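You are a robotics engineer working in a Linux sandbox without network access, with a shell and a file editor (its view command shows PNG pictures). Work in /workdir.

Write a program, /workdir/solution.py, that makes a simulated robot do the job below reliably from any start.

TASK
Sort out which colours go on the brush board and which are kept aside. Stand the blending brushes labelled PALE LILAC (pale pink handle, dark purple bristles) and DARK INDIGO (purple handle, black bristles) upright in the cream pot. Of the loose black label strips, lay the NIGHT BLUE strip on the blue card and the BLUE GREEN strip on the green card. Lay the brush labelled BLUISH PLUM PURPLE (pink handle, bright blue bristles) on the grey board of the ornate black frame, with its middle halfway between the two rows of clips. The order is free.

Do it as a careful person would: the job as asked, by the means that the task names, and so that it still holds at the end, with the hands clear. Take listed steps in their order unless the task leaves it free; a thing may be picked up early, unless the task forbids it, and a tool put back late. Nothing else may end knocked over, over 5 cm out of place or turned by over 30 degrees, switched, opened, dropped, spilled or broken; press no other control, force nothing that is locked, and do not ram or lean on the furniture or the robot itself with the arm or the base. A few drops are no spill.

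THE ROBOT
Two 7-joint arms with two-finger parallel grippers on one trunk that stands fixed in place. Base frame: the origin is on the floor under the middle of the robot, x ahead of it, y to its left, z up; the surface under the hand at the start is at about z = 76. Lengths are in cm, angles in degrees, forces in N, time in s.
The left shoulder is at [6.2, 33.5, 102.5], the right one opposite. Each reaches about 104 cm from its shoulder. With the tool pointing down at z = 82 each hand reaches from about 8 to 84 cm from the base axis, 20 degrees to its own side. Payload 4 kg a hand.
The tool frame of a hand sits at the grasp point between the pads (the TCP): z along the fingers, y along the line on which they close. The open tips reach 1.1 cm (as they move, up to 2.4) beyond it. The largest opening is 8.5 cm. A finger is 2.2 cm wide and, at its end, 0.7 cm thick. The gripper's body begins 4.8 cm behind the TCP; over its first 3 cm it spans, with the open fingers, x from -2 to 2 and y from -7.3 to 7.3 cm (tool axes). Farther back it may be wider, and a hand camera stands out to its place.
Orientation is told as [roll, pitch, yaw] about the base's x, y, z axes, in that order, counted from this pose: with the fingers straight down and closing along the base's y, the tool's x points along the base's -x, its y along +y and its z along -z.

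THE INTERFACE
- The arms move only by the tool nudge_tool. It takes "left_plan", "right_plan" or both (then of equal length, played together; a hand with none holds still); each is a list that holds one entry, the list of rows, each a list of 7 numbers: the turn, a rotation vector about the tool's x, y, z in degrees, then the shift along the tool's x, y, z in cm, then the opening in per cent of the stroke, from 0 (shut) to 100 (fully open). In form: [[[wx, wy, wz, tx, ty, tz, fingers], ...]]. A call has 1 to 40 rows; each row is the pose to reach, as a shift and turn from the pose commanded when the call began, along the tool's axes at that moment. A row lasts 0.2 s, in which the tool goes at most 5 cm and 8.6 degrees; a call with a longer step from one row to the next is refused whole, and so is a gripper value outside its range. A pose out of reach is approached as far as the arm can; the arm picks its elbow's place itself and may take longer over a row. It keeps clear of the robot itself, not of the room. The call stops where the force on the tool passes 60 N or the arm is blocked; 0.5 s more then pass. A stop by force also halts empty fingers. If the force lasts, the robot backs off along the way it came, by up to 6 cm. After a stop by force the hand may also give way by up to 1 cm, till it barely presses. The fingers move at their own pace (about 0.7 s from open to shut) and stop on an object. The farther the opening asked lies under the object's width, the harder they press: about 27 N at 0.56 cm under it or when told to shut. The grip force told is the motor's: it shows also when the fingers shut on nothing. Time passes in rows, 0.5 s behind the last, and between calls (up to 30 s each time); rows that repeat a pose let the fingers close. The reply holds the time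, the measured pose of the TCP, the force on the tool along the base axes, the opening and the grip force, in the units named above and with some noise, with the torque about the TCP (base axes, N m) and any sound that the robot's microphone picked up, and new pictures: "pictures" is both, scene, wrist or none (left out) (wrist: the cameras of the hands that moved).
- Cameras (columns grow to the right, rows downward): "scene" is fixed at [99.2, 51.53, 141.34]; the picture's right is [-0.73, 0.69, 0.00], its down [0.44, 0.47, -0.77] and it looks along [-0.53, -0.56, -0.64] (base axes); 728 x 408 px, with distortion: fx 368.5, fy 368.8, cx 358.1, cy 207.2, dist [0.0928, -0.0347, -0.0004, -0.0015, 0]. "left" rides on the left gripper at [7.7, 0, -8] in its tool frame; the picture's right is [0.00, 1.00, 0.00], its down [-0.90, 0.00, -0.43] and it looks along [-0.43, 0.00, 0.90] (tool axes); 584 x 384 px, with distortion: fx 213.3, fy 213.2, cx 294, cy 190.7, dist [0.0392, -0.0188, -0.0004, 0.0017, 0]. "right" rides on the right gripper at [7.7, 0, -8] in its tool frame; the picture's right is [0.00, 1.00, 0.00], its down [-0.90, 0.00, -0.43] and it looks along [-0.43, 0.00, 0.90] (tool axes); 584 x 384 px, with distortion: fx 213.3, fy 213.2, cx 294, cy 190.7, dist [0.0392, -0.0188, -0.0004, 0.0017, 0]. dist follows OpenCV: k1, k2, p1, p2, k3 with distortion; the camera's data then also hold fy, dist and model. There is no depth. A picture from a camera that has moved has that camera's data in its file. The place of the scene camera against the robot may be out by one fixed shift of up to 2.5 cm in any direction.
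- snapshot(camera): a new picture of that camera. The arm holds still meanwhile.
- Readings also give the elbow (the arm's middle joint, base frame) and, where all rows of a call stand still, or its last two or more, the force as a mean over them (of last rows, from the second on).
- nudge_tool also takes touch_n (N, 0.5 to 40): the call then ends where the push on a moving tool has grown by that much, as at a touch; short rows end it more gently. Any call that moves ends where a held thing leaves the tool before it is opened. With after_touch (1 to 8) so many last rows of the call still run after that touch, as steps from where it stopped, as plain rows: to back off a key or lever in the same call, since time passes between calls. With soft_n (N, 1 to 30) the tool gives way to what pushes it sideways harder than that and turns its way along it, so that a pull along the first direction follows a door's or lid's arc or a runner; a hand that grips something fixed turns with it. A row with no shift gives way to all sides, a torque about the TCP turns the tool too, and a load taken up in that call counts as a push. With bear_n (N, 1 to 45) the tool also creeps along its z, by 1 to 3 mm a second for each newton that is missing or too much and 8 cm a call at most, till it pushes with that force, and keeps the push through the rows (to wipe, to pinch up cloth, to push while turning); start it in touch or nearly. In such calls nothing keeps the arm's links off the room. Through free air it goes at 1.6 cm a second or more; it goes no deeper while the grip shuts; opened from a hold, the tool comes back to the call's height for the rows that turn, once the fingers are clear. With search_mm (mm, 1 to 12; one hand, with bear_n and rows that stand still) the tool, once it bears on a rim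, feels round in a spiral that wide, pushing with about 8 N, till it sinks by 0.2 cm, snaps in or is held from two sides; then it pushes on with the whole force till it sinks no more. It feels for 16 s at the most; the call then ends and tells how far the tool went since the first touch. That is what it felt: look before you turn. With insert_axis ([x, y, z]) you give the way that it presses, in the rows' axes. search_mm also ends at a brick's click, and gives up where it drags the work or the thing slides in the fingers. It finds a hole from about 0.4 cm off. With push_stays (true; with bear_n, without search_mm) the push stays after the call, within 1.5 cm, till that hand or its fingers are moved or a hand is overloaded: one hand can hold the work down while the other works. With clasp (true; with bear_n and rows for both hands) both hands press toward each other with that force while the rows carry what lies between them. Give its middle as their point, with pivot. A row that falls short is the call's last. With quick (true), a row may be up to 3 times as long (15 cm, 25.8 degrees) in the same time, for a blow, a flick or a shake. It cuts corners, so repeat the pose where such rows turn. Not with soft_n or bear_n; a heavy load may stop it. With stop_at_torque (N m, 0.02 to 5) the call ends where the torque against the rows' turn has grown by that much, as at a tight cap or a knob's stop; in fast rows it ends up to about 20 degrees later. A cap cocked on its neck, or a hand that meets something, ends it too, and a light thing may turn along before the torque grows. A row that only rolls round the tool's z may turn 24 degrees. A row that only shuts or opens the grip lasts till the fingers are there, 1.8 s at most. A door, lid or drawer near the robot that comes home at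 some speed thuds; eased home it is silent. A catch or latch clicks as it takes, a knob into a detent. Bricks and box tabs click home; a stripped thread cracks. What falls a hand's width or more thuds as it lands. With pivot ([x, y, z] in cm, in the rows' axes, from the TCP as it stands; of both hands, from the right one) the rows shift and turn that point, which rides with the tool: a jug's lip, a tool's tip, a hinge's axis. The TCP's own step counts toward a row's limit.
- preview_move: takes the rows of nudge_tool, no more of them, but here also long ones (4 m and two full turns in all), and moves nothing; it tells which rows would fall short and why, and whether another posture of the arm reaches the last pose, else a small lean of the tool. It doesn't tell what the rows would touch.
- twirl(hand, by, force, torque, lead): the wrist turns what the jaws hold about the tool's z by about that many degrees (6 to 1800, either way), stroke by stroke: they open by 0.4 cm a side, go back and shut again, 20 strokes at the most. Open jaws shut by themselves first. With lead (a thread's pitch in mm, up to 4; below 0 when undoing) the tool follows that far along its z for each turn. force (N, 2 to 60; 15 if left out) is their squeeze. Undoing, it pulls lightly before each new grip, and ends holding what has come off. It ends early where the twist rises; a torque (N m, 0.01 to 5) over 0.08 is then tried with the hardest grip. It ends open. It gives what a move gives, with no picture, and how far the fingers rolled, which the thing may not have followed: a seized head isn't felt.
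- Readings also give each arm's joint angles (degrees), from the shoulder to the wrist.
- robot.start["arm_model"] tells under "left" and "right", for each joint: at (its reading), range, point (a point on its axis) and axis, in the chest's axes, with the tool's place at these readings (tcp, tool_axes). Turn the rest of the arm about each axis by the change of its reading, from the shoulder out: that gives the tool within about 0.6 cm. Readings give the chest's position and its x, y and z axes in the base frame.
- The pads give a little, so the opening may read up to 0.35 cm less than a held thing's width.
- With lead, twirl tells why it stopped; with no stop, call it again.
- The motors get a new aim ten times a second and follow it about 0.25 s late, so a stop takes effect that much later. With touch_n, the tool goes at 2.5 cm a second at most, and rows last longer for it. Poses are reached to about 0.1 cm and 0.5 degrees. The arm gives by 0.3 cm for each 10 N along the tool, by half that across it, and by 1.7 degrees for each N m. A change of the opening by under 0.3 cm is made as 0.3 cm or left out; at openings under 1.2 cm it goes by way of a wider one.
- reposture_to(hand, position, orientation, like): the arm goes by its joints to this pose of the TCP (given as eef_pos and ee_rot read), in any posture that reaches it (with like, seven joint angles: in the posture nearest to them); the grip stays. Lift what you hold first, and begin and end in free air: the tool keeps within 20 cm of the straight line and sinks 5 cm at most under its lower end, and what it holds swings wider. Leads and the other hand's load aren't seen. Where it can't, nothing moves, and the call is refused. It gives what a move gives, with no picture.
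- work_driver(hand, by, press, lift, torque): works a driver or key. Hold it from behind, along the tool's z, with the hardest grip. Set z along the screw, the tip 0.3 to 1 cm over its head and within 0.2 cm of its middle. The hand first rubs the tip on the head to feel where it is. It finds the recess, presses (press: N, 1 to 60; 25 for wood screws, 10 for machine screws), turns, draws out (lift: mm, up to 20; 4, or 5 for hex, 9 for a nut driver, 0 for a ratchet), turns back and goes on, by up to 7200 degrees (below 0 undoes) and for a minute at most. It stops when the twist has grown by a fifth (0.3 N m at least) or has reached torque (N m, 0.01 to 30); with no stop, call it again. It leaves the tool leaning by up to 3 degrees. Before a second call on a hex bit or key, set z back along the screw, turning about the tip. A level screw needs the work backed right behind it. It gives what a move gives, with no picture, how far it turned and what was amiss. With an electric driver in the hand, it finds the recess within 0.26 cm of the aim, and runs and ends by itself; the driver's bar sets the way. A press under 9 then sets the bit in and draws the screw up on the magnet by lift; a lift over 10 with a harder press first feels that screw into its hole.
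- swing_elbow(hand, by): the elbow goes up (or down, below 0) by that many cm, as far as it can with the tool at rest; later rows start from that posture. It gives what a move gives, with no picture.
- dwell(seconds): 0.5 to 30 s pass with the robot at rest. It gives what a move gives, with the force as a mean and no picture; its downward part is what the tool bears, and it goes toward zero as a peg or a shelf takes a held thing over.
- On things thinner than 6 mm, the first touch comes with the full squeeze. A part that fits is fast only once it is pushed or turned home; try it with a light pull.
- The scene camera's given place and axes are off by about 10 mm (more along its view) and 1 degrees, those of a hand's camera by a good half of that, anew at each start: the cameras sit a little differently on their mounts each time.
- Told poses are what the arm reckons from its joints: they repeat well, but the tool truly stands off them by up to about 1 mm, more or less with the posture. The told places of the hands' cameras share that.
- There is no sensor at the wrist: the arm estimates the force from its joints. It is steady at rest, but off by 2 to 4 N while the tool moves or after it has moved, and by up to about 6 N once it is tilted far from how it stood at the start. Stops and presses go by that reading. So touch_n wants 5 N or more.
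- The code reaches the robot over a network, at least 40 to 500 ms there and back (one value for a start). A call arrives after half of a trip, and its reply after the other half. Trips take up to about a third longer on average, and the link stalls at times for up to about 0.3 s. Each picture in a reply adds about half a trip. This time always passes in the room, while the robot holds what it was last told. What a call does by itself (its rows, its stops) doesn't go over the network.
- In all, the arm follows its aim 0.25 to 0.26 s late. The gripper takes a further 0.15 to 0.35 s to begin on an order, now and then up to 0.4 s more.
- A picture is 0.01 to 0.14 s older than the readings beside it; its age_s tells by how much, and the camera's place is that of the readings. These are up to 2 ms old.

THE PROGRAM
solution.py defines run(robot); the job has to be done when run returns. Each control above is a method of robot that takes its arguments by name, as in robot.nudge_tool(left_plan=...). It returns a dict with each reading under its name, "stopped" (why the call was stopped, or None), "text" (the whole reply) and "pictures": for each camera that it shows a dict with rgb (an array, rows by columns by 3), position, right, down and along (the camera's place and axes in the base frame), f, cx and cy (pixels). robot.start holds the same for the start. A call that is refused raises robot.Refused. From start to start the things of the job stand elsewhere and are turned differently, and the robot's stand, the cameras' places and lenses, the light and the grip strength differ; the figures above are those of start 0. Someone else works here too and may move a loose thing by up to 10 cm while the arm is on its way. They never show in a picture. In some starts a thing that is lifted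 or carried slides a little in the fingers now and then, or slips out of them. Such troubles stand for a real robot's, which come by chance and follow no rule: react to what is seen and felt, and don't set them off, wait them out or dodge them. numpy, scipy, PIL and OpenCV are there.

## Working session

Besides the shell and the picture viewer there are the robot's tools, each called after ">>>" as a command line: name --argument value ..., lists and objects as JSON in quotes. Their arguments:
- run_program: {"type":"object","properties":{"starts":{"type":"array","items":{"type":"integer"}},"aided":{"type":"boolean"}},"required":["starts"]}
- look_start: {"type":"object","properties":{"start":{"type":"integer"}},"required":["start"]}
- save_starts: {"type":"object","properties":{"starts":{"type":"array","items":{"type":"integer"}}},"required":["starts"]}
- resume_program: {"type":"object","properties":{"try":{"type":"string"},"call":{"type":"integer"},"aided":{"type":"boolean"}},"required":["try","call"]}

Start 0 reads:
time: 0.0
left_eef_pos: [45.35, 7.12, 111.46]
left_ee_rot: [0.0, 0.1, -0.1]
left_wrist_force: [0.0, 0.0, 0.0]
left_wrist_torque: [0.0, 0.0, 0.0]
left_gripper_width: 8.53
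left_finger_force: 0.2
left_joint angles: [26.1, 22.5, -11.6, 66.1, 4.3, 91.8, 143.5]
left_elbow: [20.61, 26.49, 141.39]
right_eef_pos: [39.26, -23.94, 113.81]
right_ee_rot: [0.0, 0.0, -0.1]
right_wrist_force: [0.0, 0.0, 0.0]
right_wrist_torque: [0.0, 0.0, 0.0]
right_gripper_width: 8.53
right_finger_force: 0.0
right_joint angles: [-45.5, 23.8, -90.6, 83.8, 23.9, 95.9, 137.4]
right_elbow: [16.59, -45.49, 141.19]
chest position: [0.01, 0.0, 102.47]
chest axes: [[1.0, -0.0002, 0.0], [0.0002, 1.0, 0.0], [0.0, 0.0, 1.0]]
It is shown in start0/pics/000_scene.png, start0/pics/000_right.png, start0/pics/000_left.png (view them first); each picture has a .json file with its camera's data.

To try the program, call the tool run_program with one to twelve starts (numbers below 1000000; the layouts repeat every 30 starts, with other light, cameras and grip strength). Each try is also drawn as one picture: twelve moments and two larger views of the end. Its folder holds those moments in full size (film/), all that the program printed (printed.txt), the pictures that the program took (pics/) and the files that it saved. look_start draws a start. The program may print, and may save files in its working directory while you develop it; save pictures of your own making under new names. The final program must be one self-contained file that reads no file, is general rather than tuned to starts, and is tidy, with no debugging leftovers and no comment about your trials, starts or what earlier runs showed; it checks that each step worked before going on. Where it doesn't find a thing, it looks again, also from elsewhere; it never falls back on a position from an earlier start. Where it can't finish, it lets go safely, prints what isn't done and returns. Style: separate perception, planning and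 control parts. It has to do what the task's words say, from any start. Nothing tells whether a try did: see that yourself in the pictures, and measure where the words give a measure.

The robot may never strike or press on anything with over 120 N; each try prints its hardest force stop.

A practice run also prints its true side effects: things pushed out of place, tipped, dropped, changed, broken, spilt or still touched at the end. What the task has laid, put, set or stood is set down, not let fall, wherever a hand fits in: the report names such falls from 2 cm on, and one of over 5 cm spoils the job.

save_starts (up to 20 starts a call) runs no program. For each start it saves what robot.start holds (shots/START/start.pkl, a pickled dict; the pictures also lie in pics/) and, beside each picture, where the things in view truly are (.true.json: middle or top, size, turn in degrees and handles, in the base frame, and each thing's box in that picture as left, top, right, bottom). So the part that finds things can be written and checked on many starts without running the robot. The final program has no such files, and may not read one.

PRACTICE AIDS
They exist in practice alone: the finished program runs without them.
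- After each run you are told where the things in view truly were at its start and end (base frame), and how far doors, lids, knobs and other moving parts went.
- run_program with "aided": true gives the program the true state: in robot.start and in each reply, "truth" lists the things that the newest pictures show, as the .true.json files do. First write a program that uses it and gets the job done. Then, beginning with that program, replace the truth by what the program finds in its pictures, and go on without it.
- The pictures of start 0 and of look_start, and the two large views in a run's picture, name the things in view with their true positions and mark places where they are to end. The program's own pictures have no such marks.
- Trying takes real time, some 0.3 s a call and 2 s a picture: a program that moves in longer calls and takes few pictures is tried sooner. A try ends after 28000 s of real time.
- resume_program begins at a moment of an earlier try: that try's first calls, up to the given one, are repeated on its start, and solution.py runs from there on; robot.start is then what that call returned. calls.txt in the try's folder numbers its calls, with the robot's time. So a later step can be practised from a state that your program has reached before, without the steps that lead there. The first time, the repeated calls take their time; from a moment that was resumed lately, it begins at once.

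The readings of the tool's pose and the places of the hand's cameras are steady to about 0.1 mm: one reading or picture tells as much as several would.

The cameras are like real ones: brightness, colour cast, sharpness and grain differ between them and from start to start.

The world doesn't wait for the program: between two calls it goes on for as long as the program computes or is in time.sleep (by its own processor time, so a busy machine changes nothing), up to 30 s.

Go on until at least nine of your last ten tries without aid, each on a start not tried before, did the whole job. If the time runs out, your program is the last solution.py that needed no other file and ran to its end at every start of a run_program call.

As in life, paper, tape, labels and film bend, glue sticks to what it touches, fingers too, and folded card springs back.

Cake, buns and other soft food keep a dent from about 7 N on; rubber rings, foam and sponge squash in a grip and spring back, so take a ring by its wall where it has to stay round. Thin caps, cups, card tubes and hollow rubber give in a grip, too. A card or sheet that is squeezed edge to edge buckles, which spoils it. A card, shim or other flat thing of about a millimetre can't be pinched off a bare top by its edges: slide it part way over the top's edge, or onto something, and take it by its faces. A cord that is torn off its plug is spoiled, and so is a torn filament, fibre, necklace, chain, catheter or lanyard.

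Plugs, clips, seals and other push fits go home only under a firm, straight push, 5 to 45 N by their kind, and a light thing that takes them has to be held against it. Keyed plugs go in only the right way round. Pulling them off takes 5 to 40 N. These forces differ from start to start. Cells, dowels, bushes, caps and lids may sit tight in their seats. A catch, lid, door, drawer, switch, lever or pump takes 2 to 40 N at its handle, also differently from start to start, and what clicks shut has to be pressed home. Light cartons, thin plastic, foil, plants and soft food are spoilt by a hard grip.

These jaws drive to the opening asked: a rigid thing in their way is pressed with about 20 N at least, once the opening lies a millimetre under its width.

```bash
cd /workdir; ls -laR . | head -50; cat start0/pics/*.json; nproc; free -g
```

```text
.:
total 16
drwxr-xr-x  4 agent agent 4096 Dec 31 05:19 .
drwxr-xr-x 22 root  root  4096 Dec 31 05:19 ..
drwxr-xr-x  2 agent agent 4096 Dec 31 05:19 pics
drwxr-xr-x  3 agent agent 4096 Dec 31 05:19 start0

./pics:
total 8
drwxr-xr-x 2 agent agent 4096 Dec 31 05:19 .
drwxr-xr-x 4 agent agent 4096 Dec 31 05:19 ..

./start0:
total 12
drwxr-xr-x 3 agent agent 4096 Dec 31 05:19 .
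drwxr-xr-x 4 agent agent 4096 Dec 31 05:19 ..
drwxr-xr-x 2 agent agent 4096 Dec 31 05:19 pics

./start0/pics:
total 1112
drwxr-xr-x 2 agent agent   4096 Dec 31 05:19 .
drwxr-xr-x 3 agent agent   4096 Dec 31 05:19 ..
-rw-r--r-- 1 agent agent    273 Jan  1  1970 000_left.json
-rw-r--r-- 1 agent agent 357162 Jan  1  1970 000_left.png
-rw-r--r-- 1 agent agent    272 Jan  1  1970 000_right.json
-rw-r--r-- 1 agent agent 317189 Jan  1  1970 000_right.png
-rw-r--r-- 1 agent agent    274 Jan  1  1970 000_scene.json
-rw-r--r-- 1 agent agent 434865 Jan  1  1970 000_scene.png
{"position": [37.63, 7.19, 119.47], "right": [0.0016, 1.0, -0.0018], "down": [0.9037, -0.0008, 0.4281], "along": [0.4281, -0.0023, -0.9037], "f": 213.3, "cx": 294.0, "cy": 190.7, "fy": 213.2, "dist": [0.0392, -0.0188, -0.0004, 0.0017, 0], "model": "radial", "age_s": 0.051}{"position": [31.52, -24.01, 121.82], "right": [0.0008, 1.0, -0.0006], "down": [0.9023, -0.0005, 0.431], "along": [0.431, -0.001, -0.9023], "f": 213.3, "cx": 294.0, "cy": 190.7, "fy": 213.2, "dist": [0.0392, -0.0188, -0.0004, 0.0017, 0], "model": "radial", "age_s": 0.053}{"position": [99.2, 51.53, 141.34], "right": [-0.7271, 0.6865, 0.0], "down": [0.4396, 0.4656, -0.768], "along": [-0.5273, -0.5585, -0.6404], "f": 368.5, "cx": 358.1, "cy": 207.2, "fy": 368.8, "dist": [0.0928, -0.0347, -0.0004, -0.0015, 0], "model": "radial", "age_s": 0.081}2
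               total        used        free      shared  buff/cache   available
Mem:               3           0           3           0           0           3
Swap:              0           0           0
```

View /workdir/start0/pics/000_scene.png

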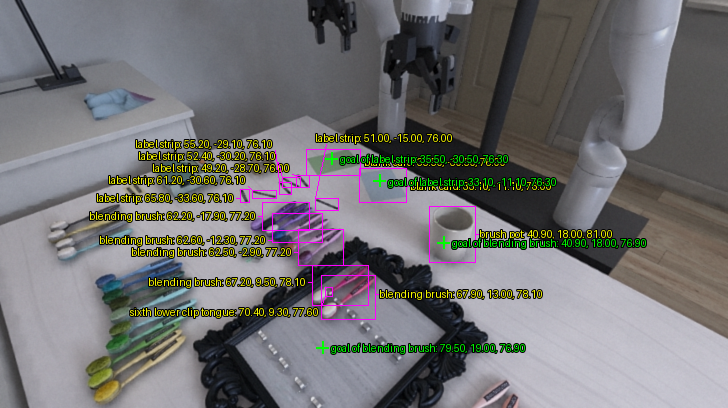

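View /workdir/start0/pics/000_left.png

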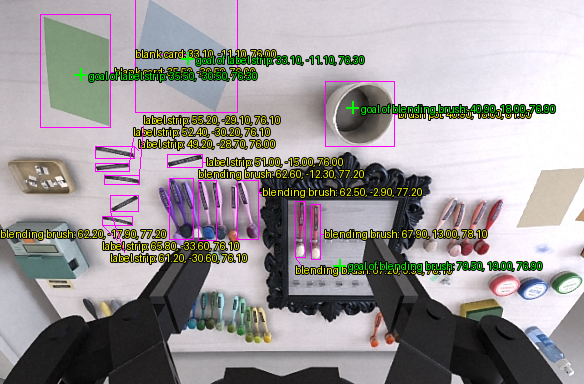

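View /workdir/start0/pics/000_right.png

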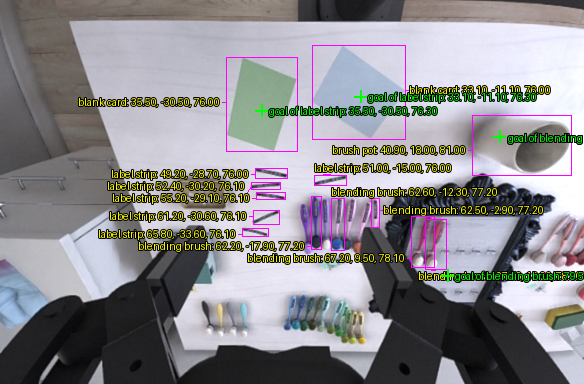

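>>> save_starts --starts '[0,1,2,3,4,5,6,7,8,9,10,11,12,13,14]'

```text
shots/0: start.pkl, pics/000_scene.true.json, pics/000_right.true.json, pics/000_left.true.json
shots/1: start.pkl, pics/000_scene.true.json, pics/000_right.true.json, pics/000_left.true.json
shots/2: start.pkl, pics/000_scene.true.json, pics/000_right.true.json, pics/000_left.true.json
shots/3: start.pkl, pics/000_scene.true.json, pics/000_right.true.json, pics/000_left.true.json
shots/4: start.pkl, pics/000_scene.true.json, pics/000_right.true.json, pics/000_left.true.json
shots/5: start.pkl, pics/000_scene.true.json, pics/000_right.true.json, pics/000_left.true.json
shots/6: start.pkl, pics/000_scene.true.json, pics/000_right.true.json, pics/000_left.true.json
shots/7: start.pkl, pics/000_scene.true.json, pics/000_right.true.json, pics/000_left.true.json
shots/8: start.pkl, pics/000_scene.true.json, pics/000_right.true.json, pics/000_left.true.json
shots/9: start.pkl, pics/000_scene.true.json, pics/000_right.true.json, pics/000_left.true.json
shots/10: start.pkl, pics/000_scene.true.json, pics/000_right.true.json, pics/000_left.true.json
shots/11: start.pkl, pics/000_scene.true.json, pics/000_right.true.json, pics/000_left.true.json
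shots/12: start.pkl, pics/000_scene.true.json, pics/000_right.true.json, pics/000_left.true.json
shots/13: start.pkl, pics/000_scene.true.json, pics/000_right.true.json, pics/000_left.true.json
shots/14: start.pkl, pics/000_scene.true.json, pics/000_right.true.json, pics/000_left.true.json
```

```bash
cd /workdir; ls -R shots/0; cat shots/0/pics/000_scene.true.json; echo; python3 -c "
import pickle,numpy as np
d=pickle.load(open('shots/0/start.pkl','rb'))
for k,v in d.items():
    if k=='pictures':
        for c,p in v.items(): print(c,{a:(b if a!='rgb' else b.shape) for a,b in p.items()})
    else: print(k,v)
"; python3 -c "import cv2,scipy,PIL,numpy,sys;print(cv2.__version__,scipy.__version__,PIL.__version__,numpy.__version__,sys.version)"; pip list 2>/dev/null; fc-list | head
```

```text
shots/0:
pics
start.pkl

shots/0/pics:
000_left.json
000_left.png
000_left.true.json
000_right.json
000_right.png
000_right.true.json
000_scene.json
000_scene.png
000_scene.true.json
{"time_s": 0.0, "things": [{"name": "blending brush", "centre": [62.5, -2.9, 77.2], "size": [14.9, 2.5, 2.4], "yaw": 9.0, "tilt": 0, "foot_top_z": [76.0, 78.3], "box": [298, 229, 343, 265]}, {"name": "brush pot", "centre": [40.9, 18.0, 81.0], "size": [9.0, 8.8, 10.0], "yaw": 133.0, "tilt": 0, "foot_top_z": [76.0, 86.0], "box": [429, 206, 475, 262]}, {"name": "blending brush", "centre": [62.2, -17.9, 77.2], "size": [14.9, 2.6, 2.4], "yaw": 4.0, "tilt": 0, "foot_top_z": [76.0, 78.3], "box": [262, 202, 309, 230]}, {"name": "label strip", "centre": [65.8, -33.6, 76.1], "corners": [[67.1, -30.6, 76.3], [66.3, -30.3, 76.3], [64.5, -36.6, 76.3], [65.3, -36.9, 76.3]], "top_z": 76.3, "own_corners": [[66.3, -30.3, 76.3], [64.5, -36.6, 76.3], [65.3, -36.9, 76.3], [67.1, -30.6, 76.3]], "lies_open": 1.0, "box": [240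, 189, 249, 202]}, {"name": "blank card", "centre": [33.1, -11.1, 76.0], "size": [10.5, 14.8, 0.0], "yaw": 151.0, "tilt": 0, "foot_top_z": [76.0, 76.0], "box": [359, 168, 406, 202]}, {"name": "label strip", "centre": [61.2, -30.6, 76.1], "corners": [[63.3, -33.7, 76.1], [59.9, -27.1, 76.1], [59.1, -27.5, 76.1], [62.5, -34.2, 76.1]], "top_z": 76.1, "own_corners": [[59.1, -27.5, 76.1], [62.5, -34.2, 76.1], [63.3, -33.7, 76.1], [59.9, -27.1, 76.1]], "lies_open": 1.0, "box": [252, 190, 276, 198]}, {"name": "blank card", "centre": [35.5, -30.5, 76.0], "size": [10.5, 14.8, 0.0], "yaw": -109.0, "tilt": 0, "foot_top_z": [76.0, 76.0], "box": [306, 149, 360, 175]}, {"name": "blending brush", "centre": [62.6, -12.3, 77.2], "size": [14.9, 2.6, 2.4], "yaw": 1.0, "tilt": 0, "foot_top_z": [76.0, 78.3], "box": [272, 213, 322, 242]}, {"name": "board middle", "top": [79.5, 19.0, 76.9], "size": [23.0, 8.0], "yaw": -90.0}, {"name": "label strip", "centre": [49.2, -28.7, 76.0], "corners": [[50.4, -25.2, 76.1], [49.5, -25.0, 76.1], [48.0, -32.2, 76.1], [48.9, -32.4, 76.1]], "top_z": 76.1, "own_corners": [[49.5, -25.0, 76.1], [48.0, -32.2, 76.1], [48.9, -32.4, 76.1], [50.4, -25.2, 76.1]], "lies_open": 1.0, "box": [296, 175, 309, 187]}, {"name": "label strip", "centre": [52.4, -30.2, 76.1], "corners": [[53.3, -33.6, 76.2], [52.4, -26.7, 76.2], [51.5, -26.8, 76.2], [52.4, -33.7, 76.2]], "top_z": 76.2, "own_corners": [[51.5, -26.8, 76.2], [52.4, -33.7, 76.2], [53.3, -33.6, 76.2], [52.4, -26.7, 76.2]], "lies_open": 1.0, "box": [282, 177, 300, 187]}, {"name": "label strip", "centre": [51.0, -15.0, 76.0], "corners": [[52.3, -18.5, 76.1], [50.5, -11.3, 76.1], [49.7, -11.5, 76.1], [51.5, -18.8, 76.1]], "top_z": 76.1, "own_corners": [[49.7, -11.5, 76.1], [51.5, -18.8, 76.1], [52.3, -18.5, 76.1], [50.5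, -11.3, 76.1]], "lies_open": 1.0, "box": [315, 198, 338, 210]}, {"name": "blending brush", "centre": [67.2, 9.5, 78.1], "size": [14.9, 2.3, 2.4], "yaw": -1.0, "tilt": 0, "foot_top_z": [76.9, 79.3], "box": [312, 265, 368, 305]}, {"name": "label strip", "centre": [55.2, -29.1, 76.1], "corners": [[56.2, -25.7, 76.2], [55.3, -25.6, 76.2], [54.2, -32.5, 76.3], [55.1, -32.6, 76.3]], "top_z": 76.3, "own_corners": [[55.3, -25.6, 76.2], [54.2, -32.5, 76.3], [55.1, -32.6, 76.3], [56.2, -25.7, 76.2]], "lies_open": 1.0, "box": [279, 182, 291, 194]}, {"name": "blending brush", "centre": [67.9, 13.0, 78.1], "size": [14.9, 2.3, 2.4], "yaw": 2.0, "tilt": 0, "foot_top_z": [76.9, 79.3], "box": [321, 275, 375, 319]}, {"name": "sixth lower clip tongue", "centre": [70.4, 9.3, 77.6], "moves": "turns", "axis": [-1.0, 0.02, 0.0], "pivot": [70.4, 9.9, 77.1], "now": -0.0, "shut_open": [0.0, 28.0], "box": [325, 287, 332, 296]}]}
stopped None
text time: 0.0
left_eef_pos: [45.35, 7.12, 111.46]
left_ee_rot: [0.0, 0.1, -0.1]
left_wrist_force: [0.0, 0.0, 0.0]
left_wrist_torque: [0.0, 0.0, 0.0]
left_gripper_width: 8.53
left_finger_force: 0.2
left_joint angles: [26.1, 22.5, -11.6, 66.1, 4.3, 91.8, 143.5]
left_elbow: [20.61, 26.49, 141.39]
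right_eef_pos: [39.26, -23.94, 113.81]
right_ee_rot: [0.0, 0.0, -0.1]
right_wrist_force: [0.0, 0.0, 0.0]
right_wrist_torque: [0.0, 0.0, 0.0]
right_gripper_width: 8.53
right_finger_force: 0.0
right_joint angles: [-45.5, 23.8, -90.6, 83.8, 23.9, 95.9, 137.4]
right_elbow: [16.59, -45.49, 141.19]
chest position: [0.01, 0.0, 102.47]
chest axes: [[1.0, -0.0002, 0.0], [0.0002, 1.0, 0.0], [0.0, 0.0, 1.0]]
time 0.0
left_eef_pos [45.35, 7.12, 111.46]
left_ee_rot [0.0, 0.1, -0.1]
left_wrist_force [0.0, 0.0, 0.0]
left_wrist_torque [0.0, 0.0, 0.0]
left_gripper_width 8.53
left_finger_force 0.2
left_joint angles [26.1, 22.5, -11.6, 66.1, 4.3, 91.8, 143.5]
left_elbow [20.61, 26.49, 141.39]
right_eef_pos [39.26, -23.94, 113.81]
right_ee_rot [0.0, 0.0, -0.1]
right_wrist_force [0.0, 0.0, 0.0]
right_wrist_torque [0.0, 0.0, 0.0]
right_gripper_width 8.53
right_finger_force 0.0
right_joint angles [-45.5, 23.8, -90.6, 83.8, 23.9, 95.9, 137.4]
right_elbow [16.59, -45.49, 141.19]
chest position [0.01, 0.0, 102.47]
chest axes [[1.0, -0.0002, 0.0], [0.0002, 1.0, 0.0], [0.0, 0.0, 1.0]]
scene {'position': array([ 99.2 ,  51.53, 141.34]), 'right': array([-0.7271,  0.6865,  0.    ]), 'down': array([ 0.4396,  0.4656, -0.768 ]), 'along': array([-0.5273, -0.5585, -0.6404]), 'f': 368.5, 'cx': 358.1, 'cy': 207.2, 'fy': 368.8, 'dist': array([ 0.0928, -0.0347, -0.0004, -0.0015,  0.    ]), 'model': 'radial', 'age_s': 0.081, 'rgb': (408, 728, 3)}
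right {'position': array([ 31.52, -24.01, 121.82]), 'right': array([ 8.e-04,  1.e+00, -6.e-04]), 'down': array([ 9.023e-01, -5.000e-04,  4.310e-01]), 'along': array([ 0.431 , -0.001 , -0.9023]), 'f': 213.3, 'cx': 294.0, 'cy': 190.7, 'fy': 213.2, 'dist': array([ 0.0392, -0.0188, -0.0004,  0.0017,  0.    ]), 'model': 'radial', 'age_s': 0.053, 'rgb': (384, 584, 3)}
left {'position': array([ 37.63,   7.19, 119.47]), 'right': array([ 0.0016,  1.    , -0.0018]), 'down': array([ 9.037e-01, -8.000e-04,  4.281e-01]), 'along': array([ 0.4281, -0.0023, -0.9037]), 'f': 213.3, 'cx': 294.0, 'cy': 190.7, 'fy': 213.2, 'dist': array([ 0.0392, -0.0188, -0.0004,  0.0017,  0.    ]), 'model': 'radial', 'age_s': 0.051, 'rgb': (384, 584, 3)}
arm_model {'left': {'at': [26.11, 22.52, -11.57, 66.12, 4.3, 91.85, 143.46], 'range': [[-175.0, 175.0], [-126.0, 126.0], [-175.0, 175.0], [2.0, 145.0], [-175.0, 175.0], [-117.0, 117.0], [-175.0, 175.0]], 'point': [[6.0, 33.0, -12.84], [6.24, 33.48, 0.0], [13.75, 30.51, 19.43], [20.61, 26.45, 38.92], [36.94, 13.5, 39.61], [45.42, 7.16, 39.93], [45.37, 7.14, 23.19]], 'axis': [[0.0, 0.0, -1.0], [0.44, 0.898, 0.0], [0.3439, -0.1685, 0.9237], [0.5974, 0.7983, -0.0768], [0.8017, -0.597, 0.0308], [0.5973, 0.802, -0.0018], [-0.0023, -0.0005, -1.0]], 'slides': [False, False, False, False, False, False, False], 'tcp': [45.34, 7.13, 8.98], 'tool_axes': [[-1.0, 0.0023, 0.0023], [0.0023, 1.0, -0.0006], [-0.0023, -0.0005, -1.0]]}, 'right': {'at': [-45.54, 23.76, -90.59, 83.79, 23.89, 95.87, 137.45], 'range': [[-175.0, 175.0], [-126.0, 126.0], [-175.0, 175.0], [2.0, 145.0], [-175.0, 175.0], [-117.0, 117.0], [-175.0, 175.0]], 'point': [[6.0, -33.0, -12.84], [5.62, -33.38, 0.0], [11.1, -39.87, 19.25], [16.62, -45.51, 38.77], [31.5, -31.1, 41.17], [39.25, -23.97, 42.27], [39.25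, -23.95, 25.52]], 'axis': [[0.0, 0.0, 1.0], [0.7138, 0.7004, 0.0], [-0.2822, 0.2876, -0.9152], [-0.6483, 0.646, 0.4029], [-0.7335, -0.6718, -0.1031], [-0.6754, 0.7374, 0.0], [-0.0006, -0.0006, 1.0]], 'slides': [False, False, False, False, False, False, False], 'tcp': [39.26, -23.94, 11.32], 'tool_axes': [[-1.0, 0.0012, -0.0006], [0.0012, 1.0, 0.0006], [0.0006, 0.0006, -1.0]]}}
4.12.0 1.16.1 12.3.0 2.3.5 3.13.15 (main, Aug  5 2026, 12:25:43) [GCC 15.3.0]bash: fc-list: command not found
```

View /workdir/v/scene.png

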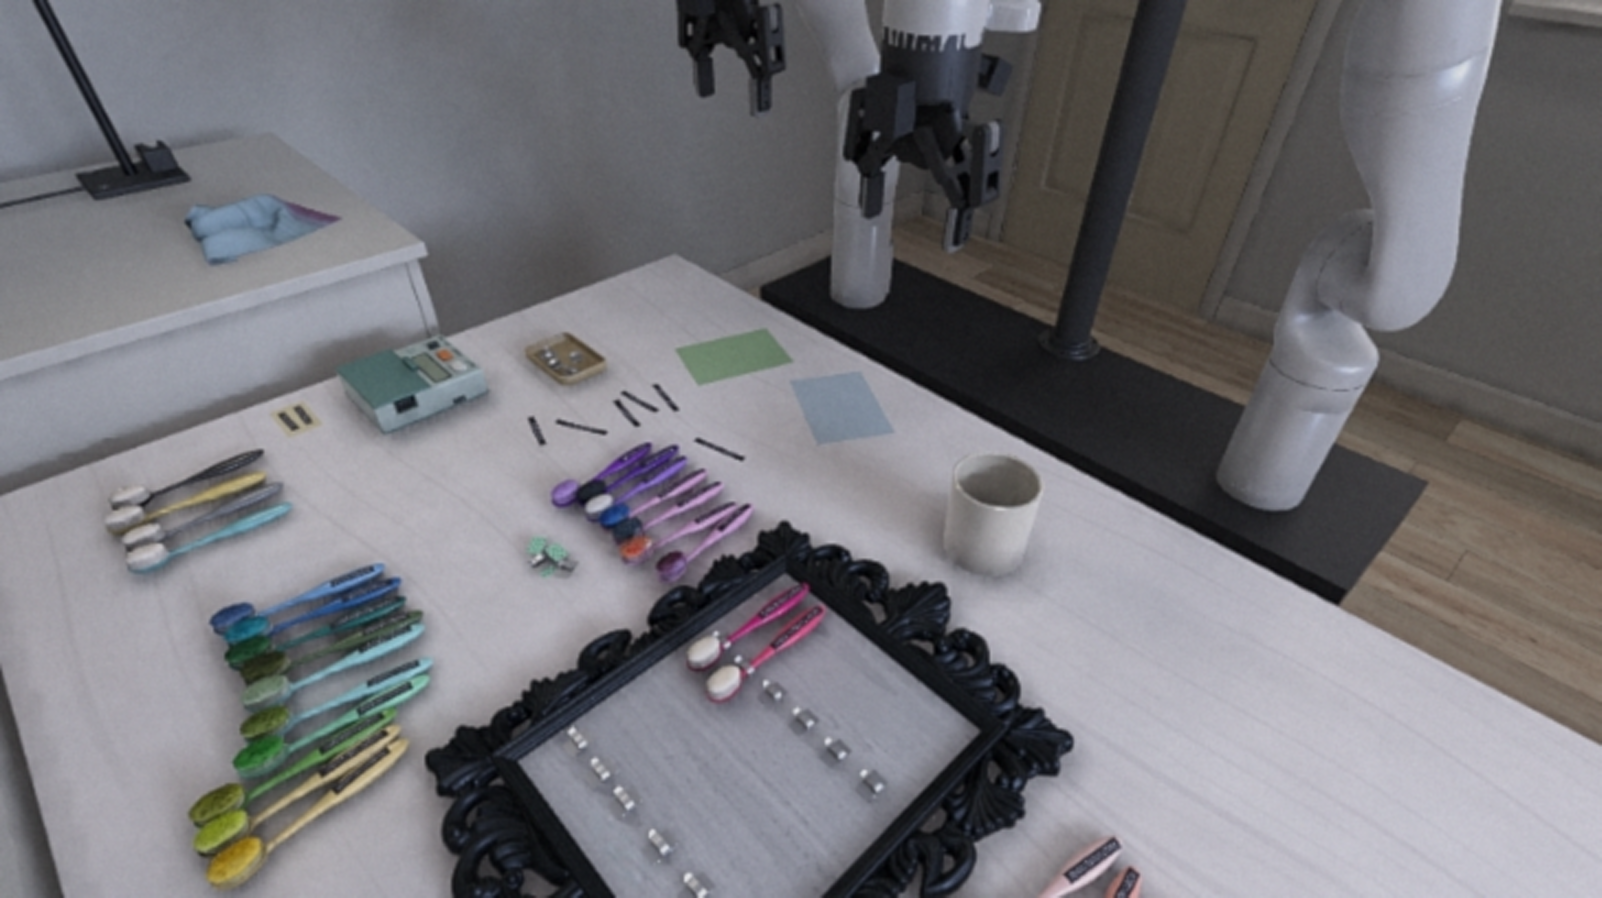

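View /workdir/v/left.png

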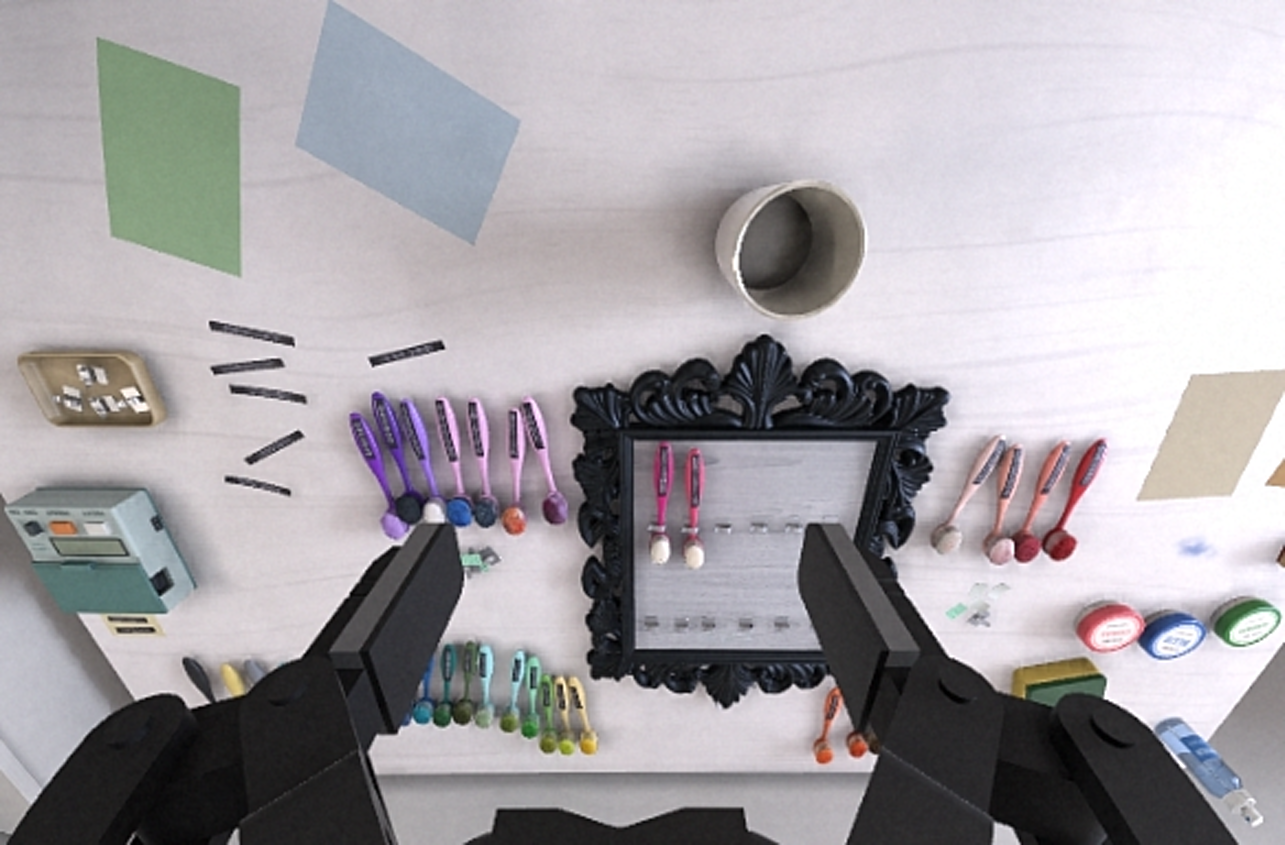

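View /workdir/v/m.png

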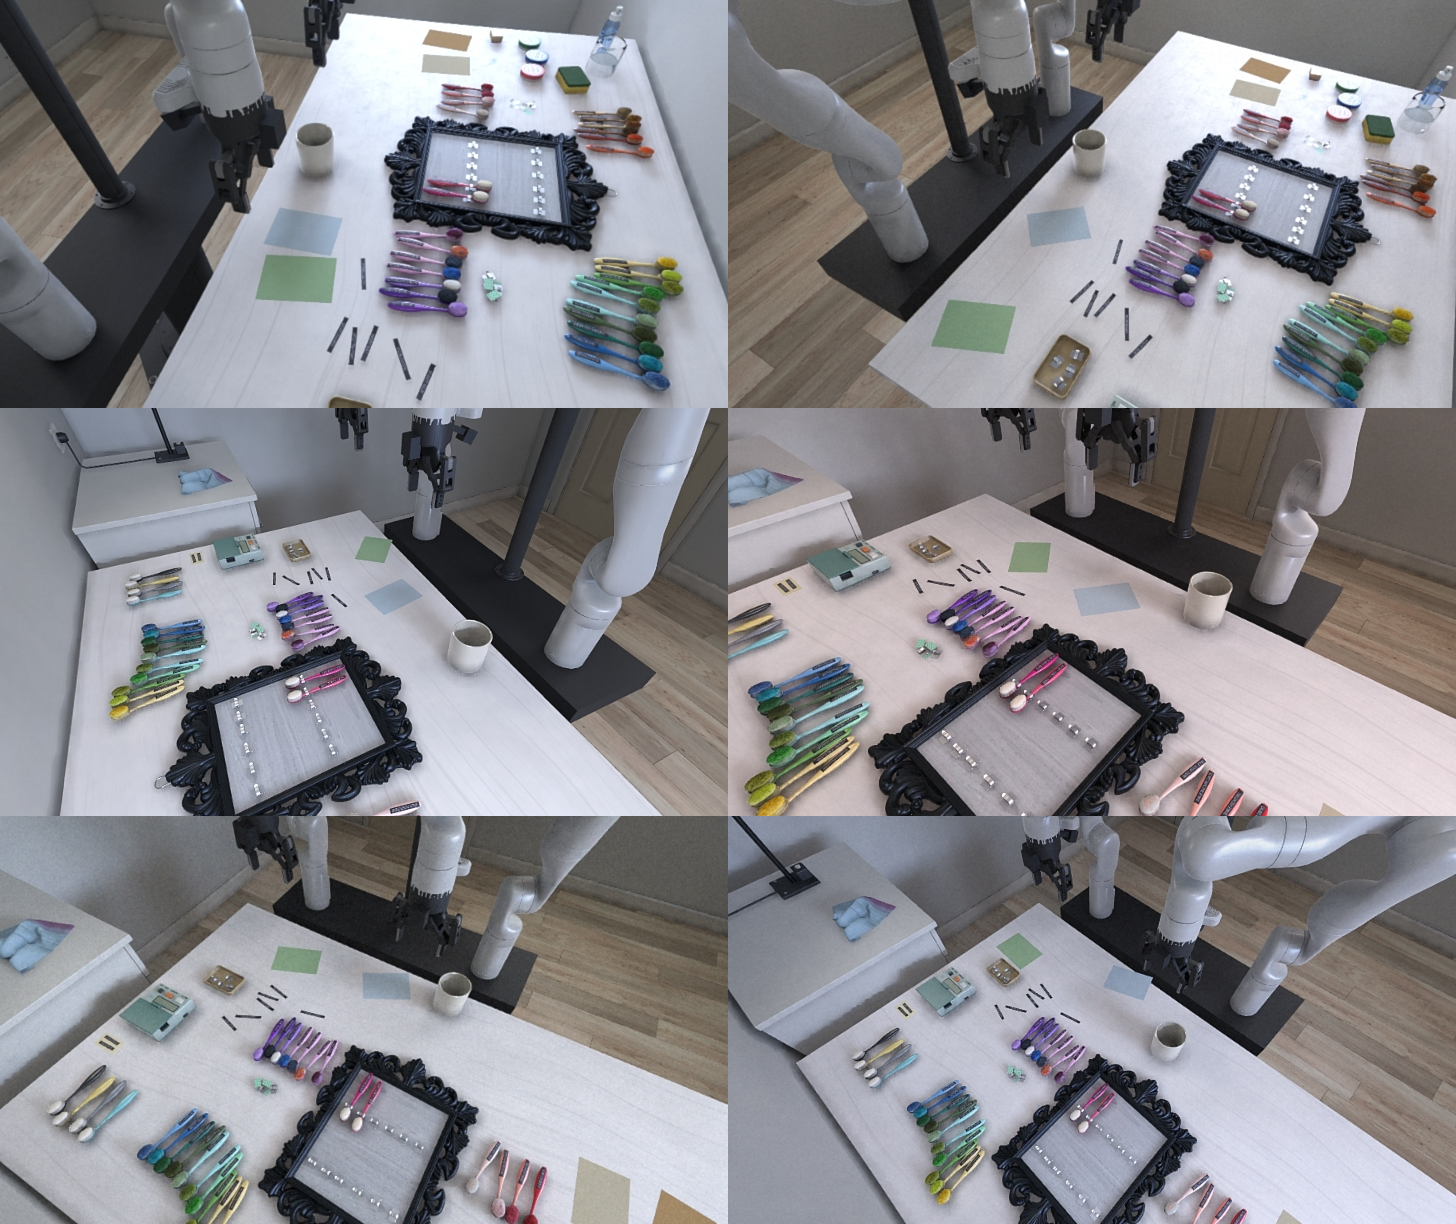

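```bash
cd /workdir; cat > tt.py <<'E'
import json,pickle,numpy as np,sys
for s in map(int,sys.argv[1:]):
    th={}
    for c in ['scene','left','right']:
        for t in json.load(open(f'shots/{s}/pics/000_{c}.true.json'))['things']:
            th[(t['name'],tuple(t.get('centre',t.get('top'))))]=t
    d=pickle.load(open(f'shots/{s}/start.pkl','rb'))
    print('==',s,d['left_eef_pos'],d['left_ee_rot'],d['right_eef_pos'],d['right_ee_rot'],d['chest position'],d['pictures']['left']['f'],d['pictures']['right']['f'],d['pictures']['left']['rgb'].shape,d['pictures']['scene']['position'])
    out={}
    for k in sorted(th):
        t=th[k]
        if 'own_corners' in t:
            c=np.array(t['own_corners']); v=c[1]-c[0]
            out.setdefault(k[0],[]).append(f"{k[1]} L{np.linalg.norm(v):.1f} a{np.degrees(np.arctan2(v[1],v[0])):.0f} top{t['top_z']}")
        else: out.setdefault(k[0],[]).append(f"{k[1]} {t.get('yaw')}")
    for k,v in out.items():
        if 'tongue' not in k: print('  ',k[-6:],'; '.join(v))
E
python3 tt.py 0 1 2 3 4 5 6 7 8 9
```

```text
== 0 [45.35, 7.12, 111.46] [0.0, 0.1, -0.1] [39.26, -23.94, 113.81] [0.0, 0.0, -0.1] [0.01, 0.0, 102.47] 213.3 213.3 (384, 584, 3) [ 99.2   51.53 141.34]
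   k card (33.1, -11.1, 76.0) 151.0; (35.5, -30.5, 76.0) -109.0
    brush (62.2, -17.9, 77.2) 4.0; (62.5, -2.9, 77.2) 9.0; (62.6, -12.3, 77.2) 1.0; (67.2, 9.5, 78.1) -1.0; (67.9, 13.0, 78.1) 2.0
   middle (79.5, 19.0, 76.9) -90.0
   sh pot (40.9, 18.0, 81.0) 133.0
    strip (49.2, -28.7, 76.0) L7.4 a-102 top76.1; (51.0, -15.0, 76.0) L7.5 a-76 top76.1; (52.4, -30.2, 76.1) L7.0 a-83 top76.2; (55.2, -29.1, 76.1) L7.0 a-99 top76.3; (61.2, -30.6, 76.1) L7.5 a-63 top76.1; (65.8, -33.6, 76.1) L6.6 a-106 top76.3
== 1 [44.59, 11.28, 112.4] [0.0, 0.0, 0.0] [42.02, -18.82, 107.92] [0.0, -0.1, 0.1] [0.01, -0.0, 102.49] 213.3 213.3 (384, 584, 3) [ 65.08 -60.15 152.31]
   e clip (60.7, -36.8, 76.5) -78.0
   k card (41.0, -2.0, 76.0) -90.0; (43.3, -13.8, 76.0) 99.0
    brush (67.2, -12.9, 77.2) 4.0; (67.5, 2.1, 77.2) 9.0; (67.6, -7.3, 77.2) 1.0
   middle (84.5, 24.0, 76.9) -90.0
   sh pot (38.2, 18.3, 81.0) 136.0
    strip (54.2, -23.7, 76.0) L7.4 a-102 top76.1; (56.0, -10.0, 76.0) L7.5 a-76 top76.1; (57.4, -25.2, 76.1) L7.0 a-83 top76.2; (60.2, -24.1, 76.1) L7.0 a-99 top76.3; (66.2, -25.6, 76.1) L7.5 a-63 top76.1; (70.8, -28.6, 76.1) L6.6 a-106 top76.3
== 2 [36.71, 7.98, 115.81] [0.0, 0.0, -0.1] [38.32, -25.48, 112.83] [0.0, -0.1, -0.1] [0.01, 0.01, 102.46] 213.3 213.3 (384, 584, 3) [ 76.84 -68.75 162.58]
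   e clip (53.1, -39.8, 76.5) -10.0; (55.7, -36.8, 76.5) -78.0
   k card (34.1, -41.7, 76.0) -67.0; (34.5, -10.5, 76.0) -49.0
    brush (62.2, -12.9, 77.2) 4.0; (62.5, 2.1, 77.2) 9.0; (62.6, -7.3, 77.2) 1.0
   middle (79.5, 24.0, 76.9) -90.0
   sh pot (30.5, 11.9, 81.0) -119.0
    strip (49.2, -23.7, 76.0) L7.4 a-102 top76.1; (52.4, -25.2, 76.1) L7.0 a-83 top76.2; (55.2, -24.1, 76.1) L7.0 a-99 top76.3; (61.2, -25.6, 76.1) L7.5 a-63 top76.1; (65.8, -28.6, 76.1) L6.6 a-106 top76.3
== 3 [36.85, 7.46, 113.78] [0.0, 0.1, 0.0] [39.28, -23.93, 115.38] [0.0, 0.0, 0.0] [0.0, 0.01, 102.45] 213.3 213.3 (384, 584, 3) [ 76.52  67.76 148.81]
   e clip (55.7, -36.8, 76.5) -78.0
   k card (29.1, -29.9, 76.0) 140.0; (35.2, -4.6, 76.0) 99.0
    brush (62.2, -12.9, 77.2) 4.0; (62.5, 2.1, 77.2) 9.0; (62.6, -7.3, 77.2) 1.0
   middle (79.5, 24.0, 76.9) -90.0
   sh pot (31.2, 25.0, 81.0) -176.0
    strip (49.2, -23.7, 76.0) L7.4 a-102 top76.1; (51.0, -10.0, 76.0) L7.5 a-76 top76.1; (52.4, -25.2, 76.1) L7.0 a-83 top76.2; (55.2, -24.1, 76.1) L7.0 a-99 top76.3; (61.2, -25.6, 76.1) L7.5 a-63 top76.1; (65.8, -28.6, 76.1) L6.6 a-106 top76.3
== 4 [44.79, 10.31, 112.27] [0.1, -0.2, 0.3] [40.67, -21.5, 108.22] [-0.1, 0.0, 0.0] [-0.0, 0.0, 102.48] 213.3 213.3 (384, 584, 3) [100.13  49.68 140.63]
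   k card (37.4, 4.6, 76.0) -126.0; (37.5, -22.9, 76.0) 131.0
    brush (62.2, -17.9, 77.2) 4.0; (62.5, -2.9, 77.2) 9.0; (62.6, -12.3, 77.2) 1.0; (62.9, -15.3, 77.2) 5.0; (64.4, -20.3, 77.2) 7.0
   middle (79.5, 19.0, 76.9) -90.0
   sh pot (27.7, 25.8, 81.0) -179.0
    strip (49.2, -28.7, 76.0) L7.4 a-102 top76.1; (51.0, -15.0, 76.0) L7.5 a-76 top76.1; (52.4, -30.2, 76.1) L7.0 a-83 top76.2; (55.2, -29.1, 76.1) L7.0 a-99 top76.3; (61.2, -30.6, 76.1) L7.5 a-63 top76.1; (65.8, -33.6, 76.1) L6.6 a-106 top76.3
== 5 [41.55, 19.71, 109.08] [-0.1, 0.0, 0.0] [42.43, -17.75, 113.21] [0.0, 0.0, 0.0] [0.01, 0.0, 102.49] 213.3 213.3 (384, 584, 3) [ 96.    34.71 163.97]
   e clip (55.7, -31.8, 76.5) -78.0
   k card (30.2, 8.8, 76.0) 30.0; (35.5, -21.5, 76.0) -157.0
    brush (62.2, -7.9, 77.2) 4.0; (62.5, 7.1, 77.2) 9.0; (62.6, -2.3, 77.2) 1.0
   middle (79.5, 29.0, 76.9) -90.0
   sh pot (27.8, 28.3, 81.0) -63.0
    strip (49.2, -18.7, 76.0) L7.4 a-102 top76.1; (51.0, -5.0, 76.0) L7.5 a-76 top76.1; (52.4, -20.2, 76.1) L7.0 a-83 top76.2; (55.2, -19.1, 76.1) L7.0 a-99 top76.3; (61.2, -20.6, 76.1) L7.5 a-63 top76.1; (65.8, -23.6, 76.1) L6.6 a-106 top76.3
== 6 [42.03, 18.78, 111.24] [-0.1, -0.2, 0.0] [42.29, -18.05, 114.3] [-0.1, 0.3, -0.3] [-0.0, 0.01, 102.49] 213.3 213.3 (384, 584, 3) [ 85.35  40.97 172.44]
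   e clip (55.7, -31.8, 76.5) -78.0
   k card (26.8, -0.6, 76.0) -159.0; (43.6, -39.4, 76.0) -3.0
    brush (62.2, -7.9, 77.2) 4.0; (62.5, 7.1, 77.2) 9.0; (62.6, -2.3, 77.2) 1.0
   middle (79.5, 29.0, 76.9) -90.0
   sh pot (38.6, 24.5, 81.0) -41.0
    strip (49.2, -18.7, 76.0) L7.4 a-102 top76.1; (51.0, -5.0, 76.0) L7.5 a-76 top76.1; (52.4, -20.2, 76.1) L7.0 a-83 top76.2; (55.2, -19.1, 76.1) L7.0 a-99 top76.3; (61.2, -20.6, 76.1) L7.5 a-63 top76.1; (65.8, -23.6, 76.1) L6.6 a-106 top76.3
== 7 [42.66, 17.12, 115.24] [0.0, 0.0, 0.0] [41.81, -19.14, 107.51] [0.1, 0.0, 0.0] [0.0, 0.02, 102.47] 213.3 213.3 (384, 584, 3) [100.79 -53.3  145.38]
   e clip (53.1, -29.8, 76.5) -10.0; (55.7, -26.8, 76.5) -78.0
   k card (36.9, -2.0, 76.0) -97.0; (39.5, -28.9, 76.0) 83.0
    brush (62.2, -2.9, 77.2) 4.0; (62.5, 12.1, 77.2) 9.0; (62.6, 2.7, 77.2) 1.0
   middle (79.5, 34.0, 76.9) -90.0
   sh pot (38.2, 19.9, 81.0) 159.0
    strip (49.2, -13.7, 76.0) L7.4 a-102 top76.1; (52.4, -15.2, 76.1) L7.0 a-83 top76.2; (55.2, -14.1, 76.1) L7.0 a-99 top76.3; (61.2, -15.6, 76.1) L7.4 a-63 top76.1; (65.8, -18.6, 76.1) L6.6 a-106 top76.3
== 8 [41.93, 18.96, 113.41] [0.0, 0.0, 0.2] [41.11, -20.64, 116.33] [0.1, 0.0, -0.1] [-0.01, 0.01, 102.49] 213.3 213.3 (384, 584, 3) [ 70.88  64.99 160.28]
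   e clip (53.1, -34.8, 76.5) -10.0; (55.7, -31.8, 76.5) -78.0
   k card (33.0, -1.0, 76.0) -68.0; (35.7, -29.9, 76.0) -97.0
    brush (62.2, -7.9, 77.2) 4.0; (62.5, 7.1, 77.2) 9.0; (62.6, -2.3, 77.2) 1.0
   middle (79.5, 29.0, 76.9) -90.0
   sh pot (32.1, 14.6, 81.0) -46.0
    strip (49.2, -18.7, 76.0) L7.4 a-102 top76.1; (52.4, -20.2, 76.1) L7.0 a-83 top76.2; (55.2, -19.1, 76.1) L7.0 a-99 top76.3; (61.2, -20.6, 76.1) L7.5 a-63 top76.1; (65.8, -23.6, 76.1) L6.6 a-106 top76.3
== 9 [37.03, 6.56, 115.04] [0.1, 0.0, 0.0] [36.12, -28.47, 115.47] [0.1, 0.0, 0.0] [0.01, 0.01, 102.46] 213.3 213.3 (384, 584, 3) [ 72.5   55.78 158.78]
   k card (29.3, -12.7, 76.0) -126.0; (38.1, -35.1, 76.0) -36.0
    brush (62.2, -17.9, 77.2) 4.0; (62.5, -2.9, 77.2) 9.0; (62.6, -12.3, 77.2) 1.0
   middle (79.5, 19.0, 76.9) -90.0
   sh pot (32.8, 23.5, 81.0) -115.0
    strip (49.2, -28.7, 76.0) L7.4 a-102 top76.1; (51.0, -15.0, 76.0) L7.5 a-76 top76.1; (52.4, -30.2, 76.1) L7.0 a-83 top76.2; (55.2, -29.1, 76.1) L7.0 a-99 top76.3; (61.2, -30.6, 76.1) L7.5 a-63 top76.1; (65.8, -33.6, 76.1) L6.6 a-106 top76.3
```

>>> save_starts --starts '[15,16,17,18,19,20,21,22,23,24,25,26,27,28,29]'

```text
shots/15: start.pkl, pics/000_scene.true.json, pics/000_right.true.json, pics/000_left.true.json
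shots/16: start.pkl, pics/000_scene.true.json, pics/000_right.true.json, pics/000_left.true.json
shots/17: start.pkl, pics/000_scene.true.json, pics/000_right.true.json, pics/000_left.true.json
shots/18: start.pkl, pics/000_scene.true.json, pics/000_right.true.json, pics/000_left.true.json
shots/19: start.pkl, pics/000_scene.true.json, pics/000_right.true.json, pics/000_left.true.json
shots/20: start.pkl, pics/000_scene.true.json, pics/000_right.true.json, pics/000_left.true.json
shots/21: start.pkl, pics/000_scene.true.json, pics/000_right.true.json, pics/000_left.true.json
shots/22: start.pkl, pics/000_scene.true.json, pics/000_right.true.json, pics/000_left.true.json
shots/23: start.pkl, pics/000_scene.true.json, pics/000_right.true.json, pics/000_left.true.json
shots/24: start.pkl, pics/000_scene.true.json, pics/000_right.true.json, pics/000_left.true.json
shots/25: start.pkl, pics/000_scene.true.json, pics/000_right.true.json, pics/000_left.true.json
shots/26: start.pkl, pics/000_scene.true.json, pics/000_right.true.json, pics/000_left.true.json
shots/27: start.pkl, pics/000_scene.true.json, pics/000_right.true.json, pics/000_left.true.json
shots/28: start.pkl, pics/000_scene.true.json, pics/000_right.true.json, pics/000_left.true.json
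shots/29: start.pkl, pics/000_scene.true.json, pics/000_right.true.json, pics/000_left.true.json
```

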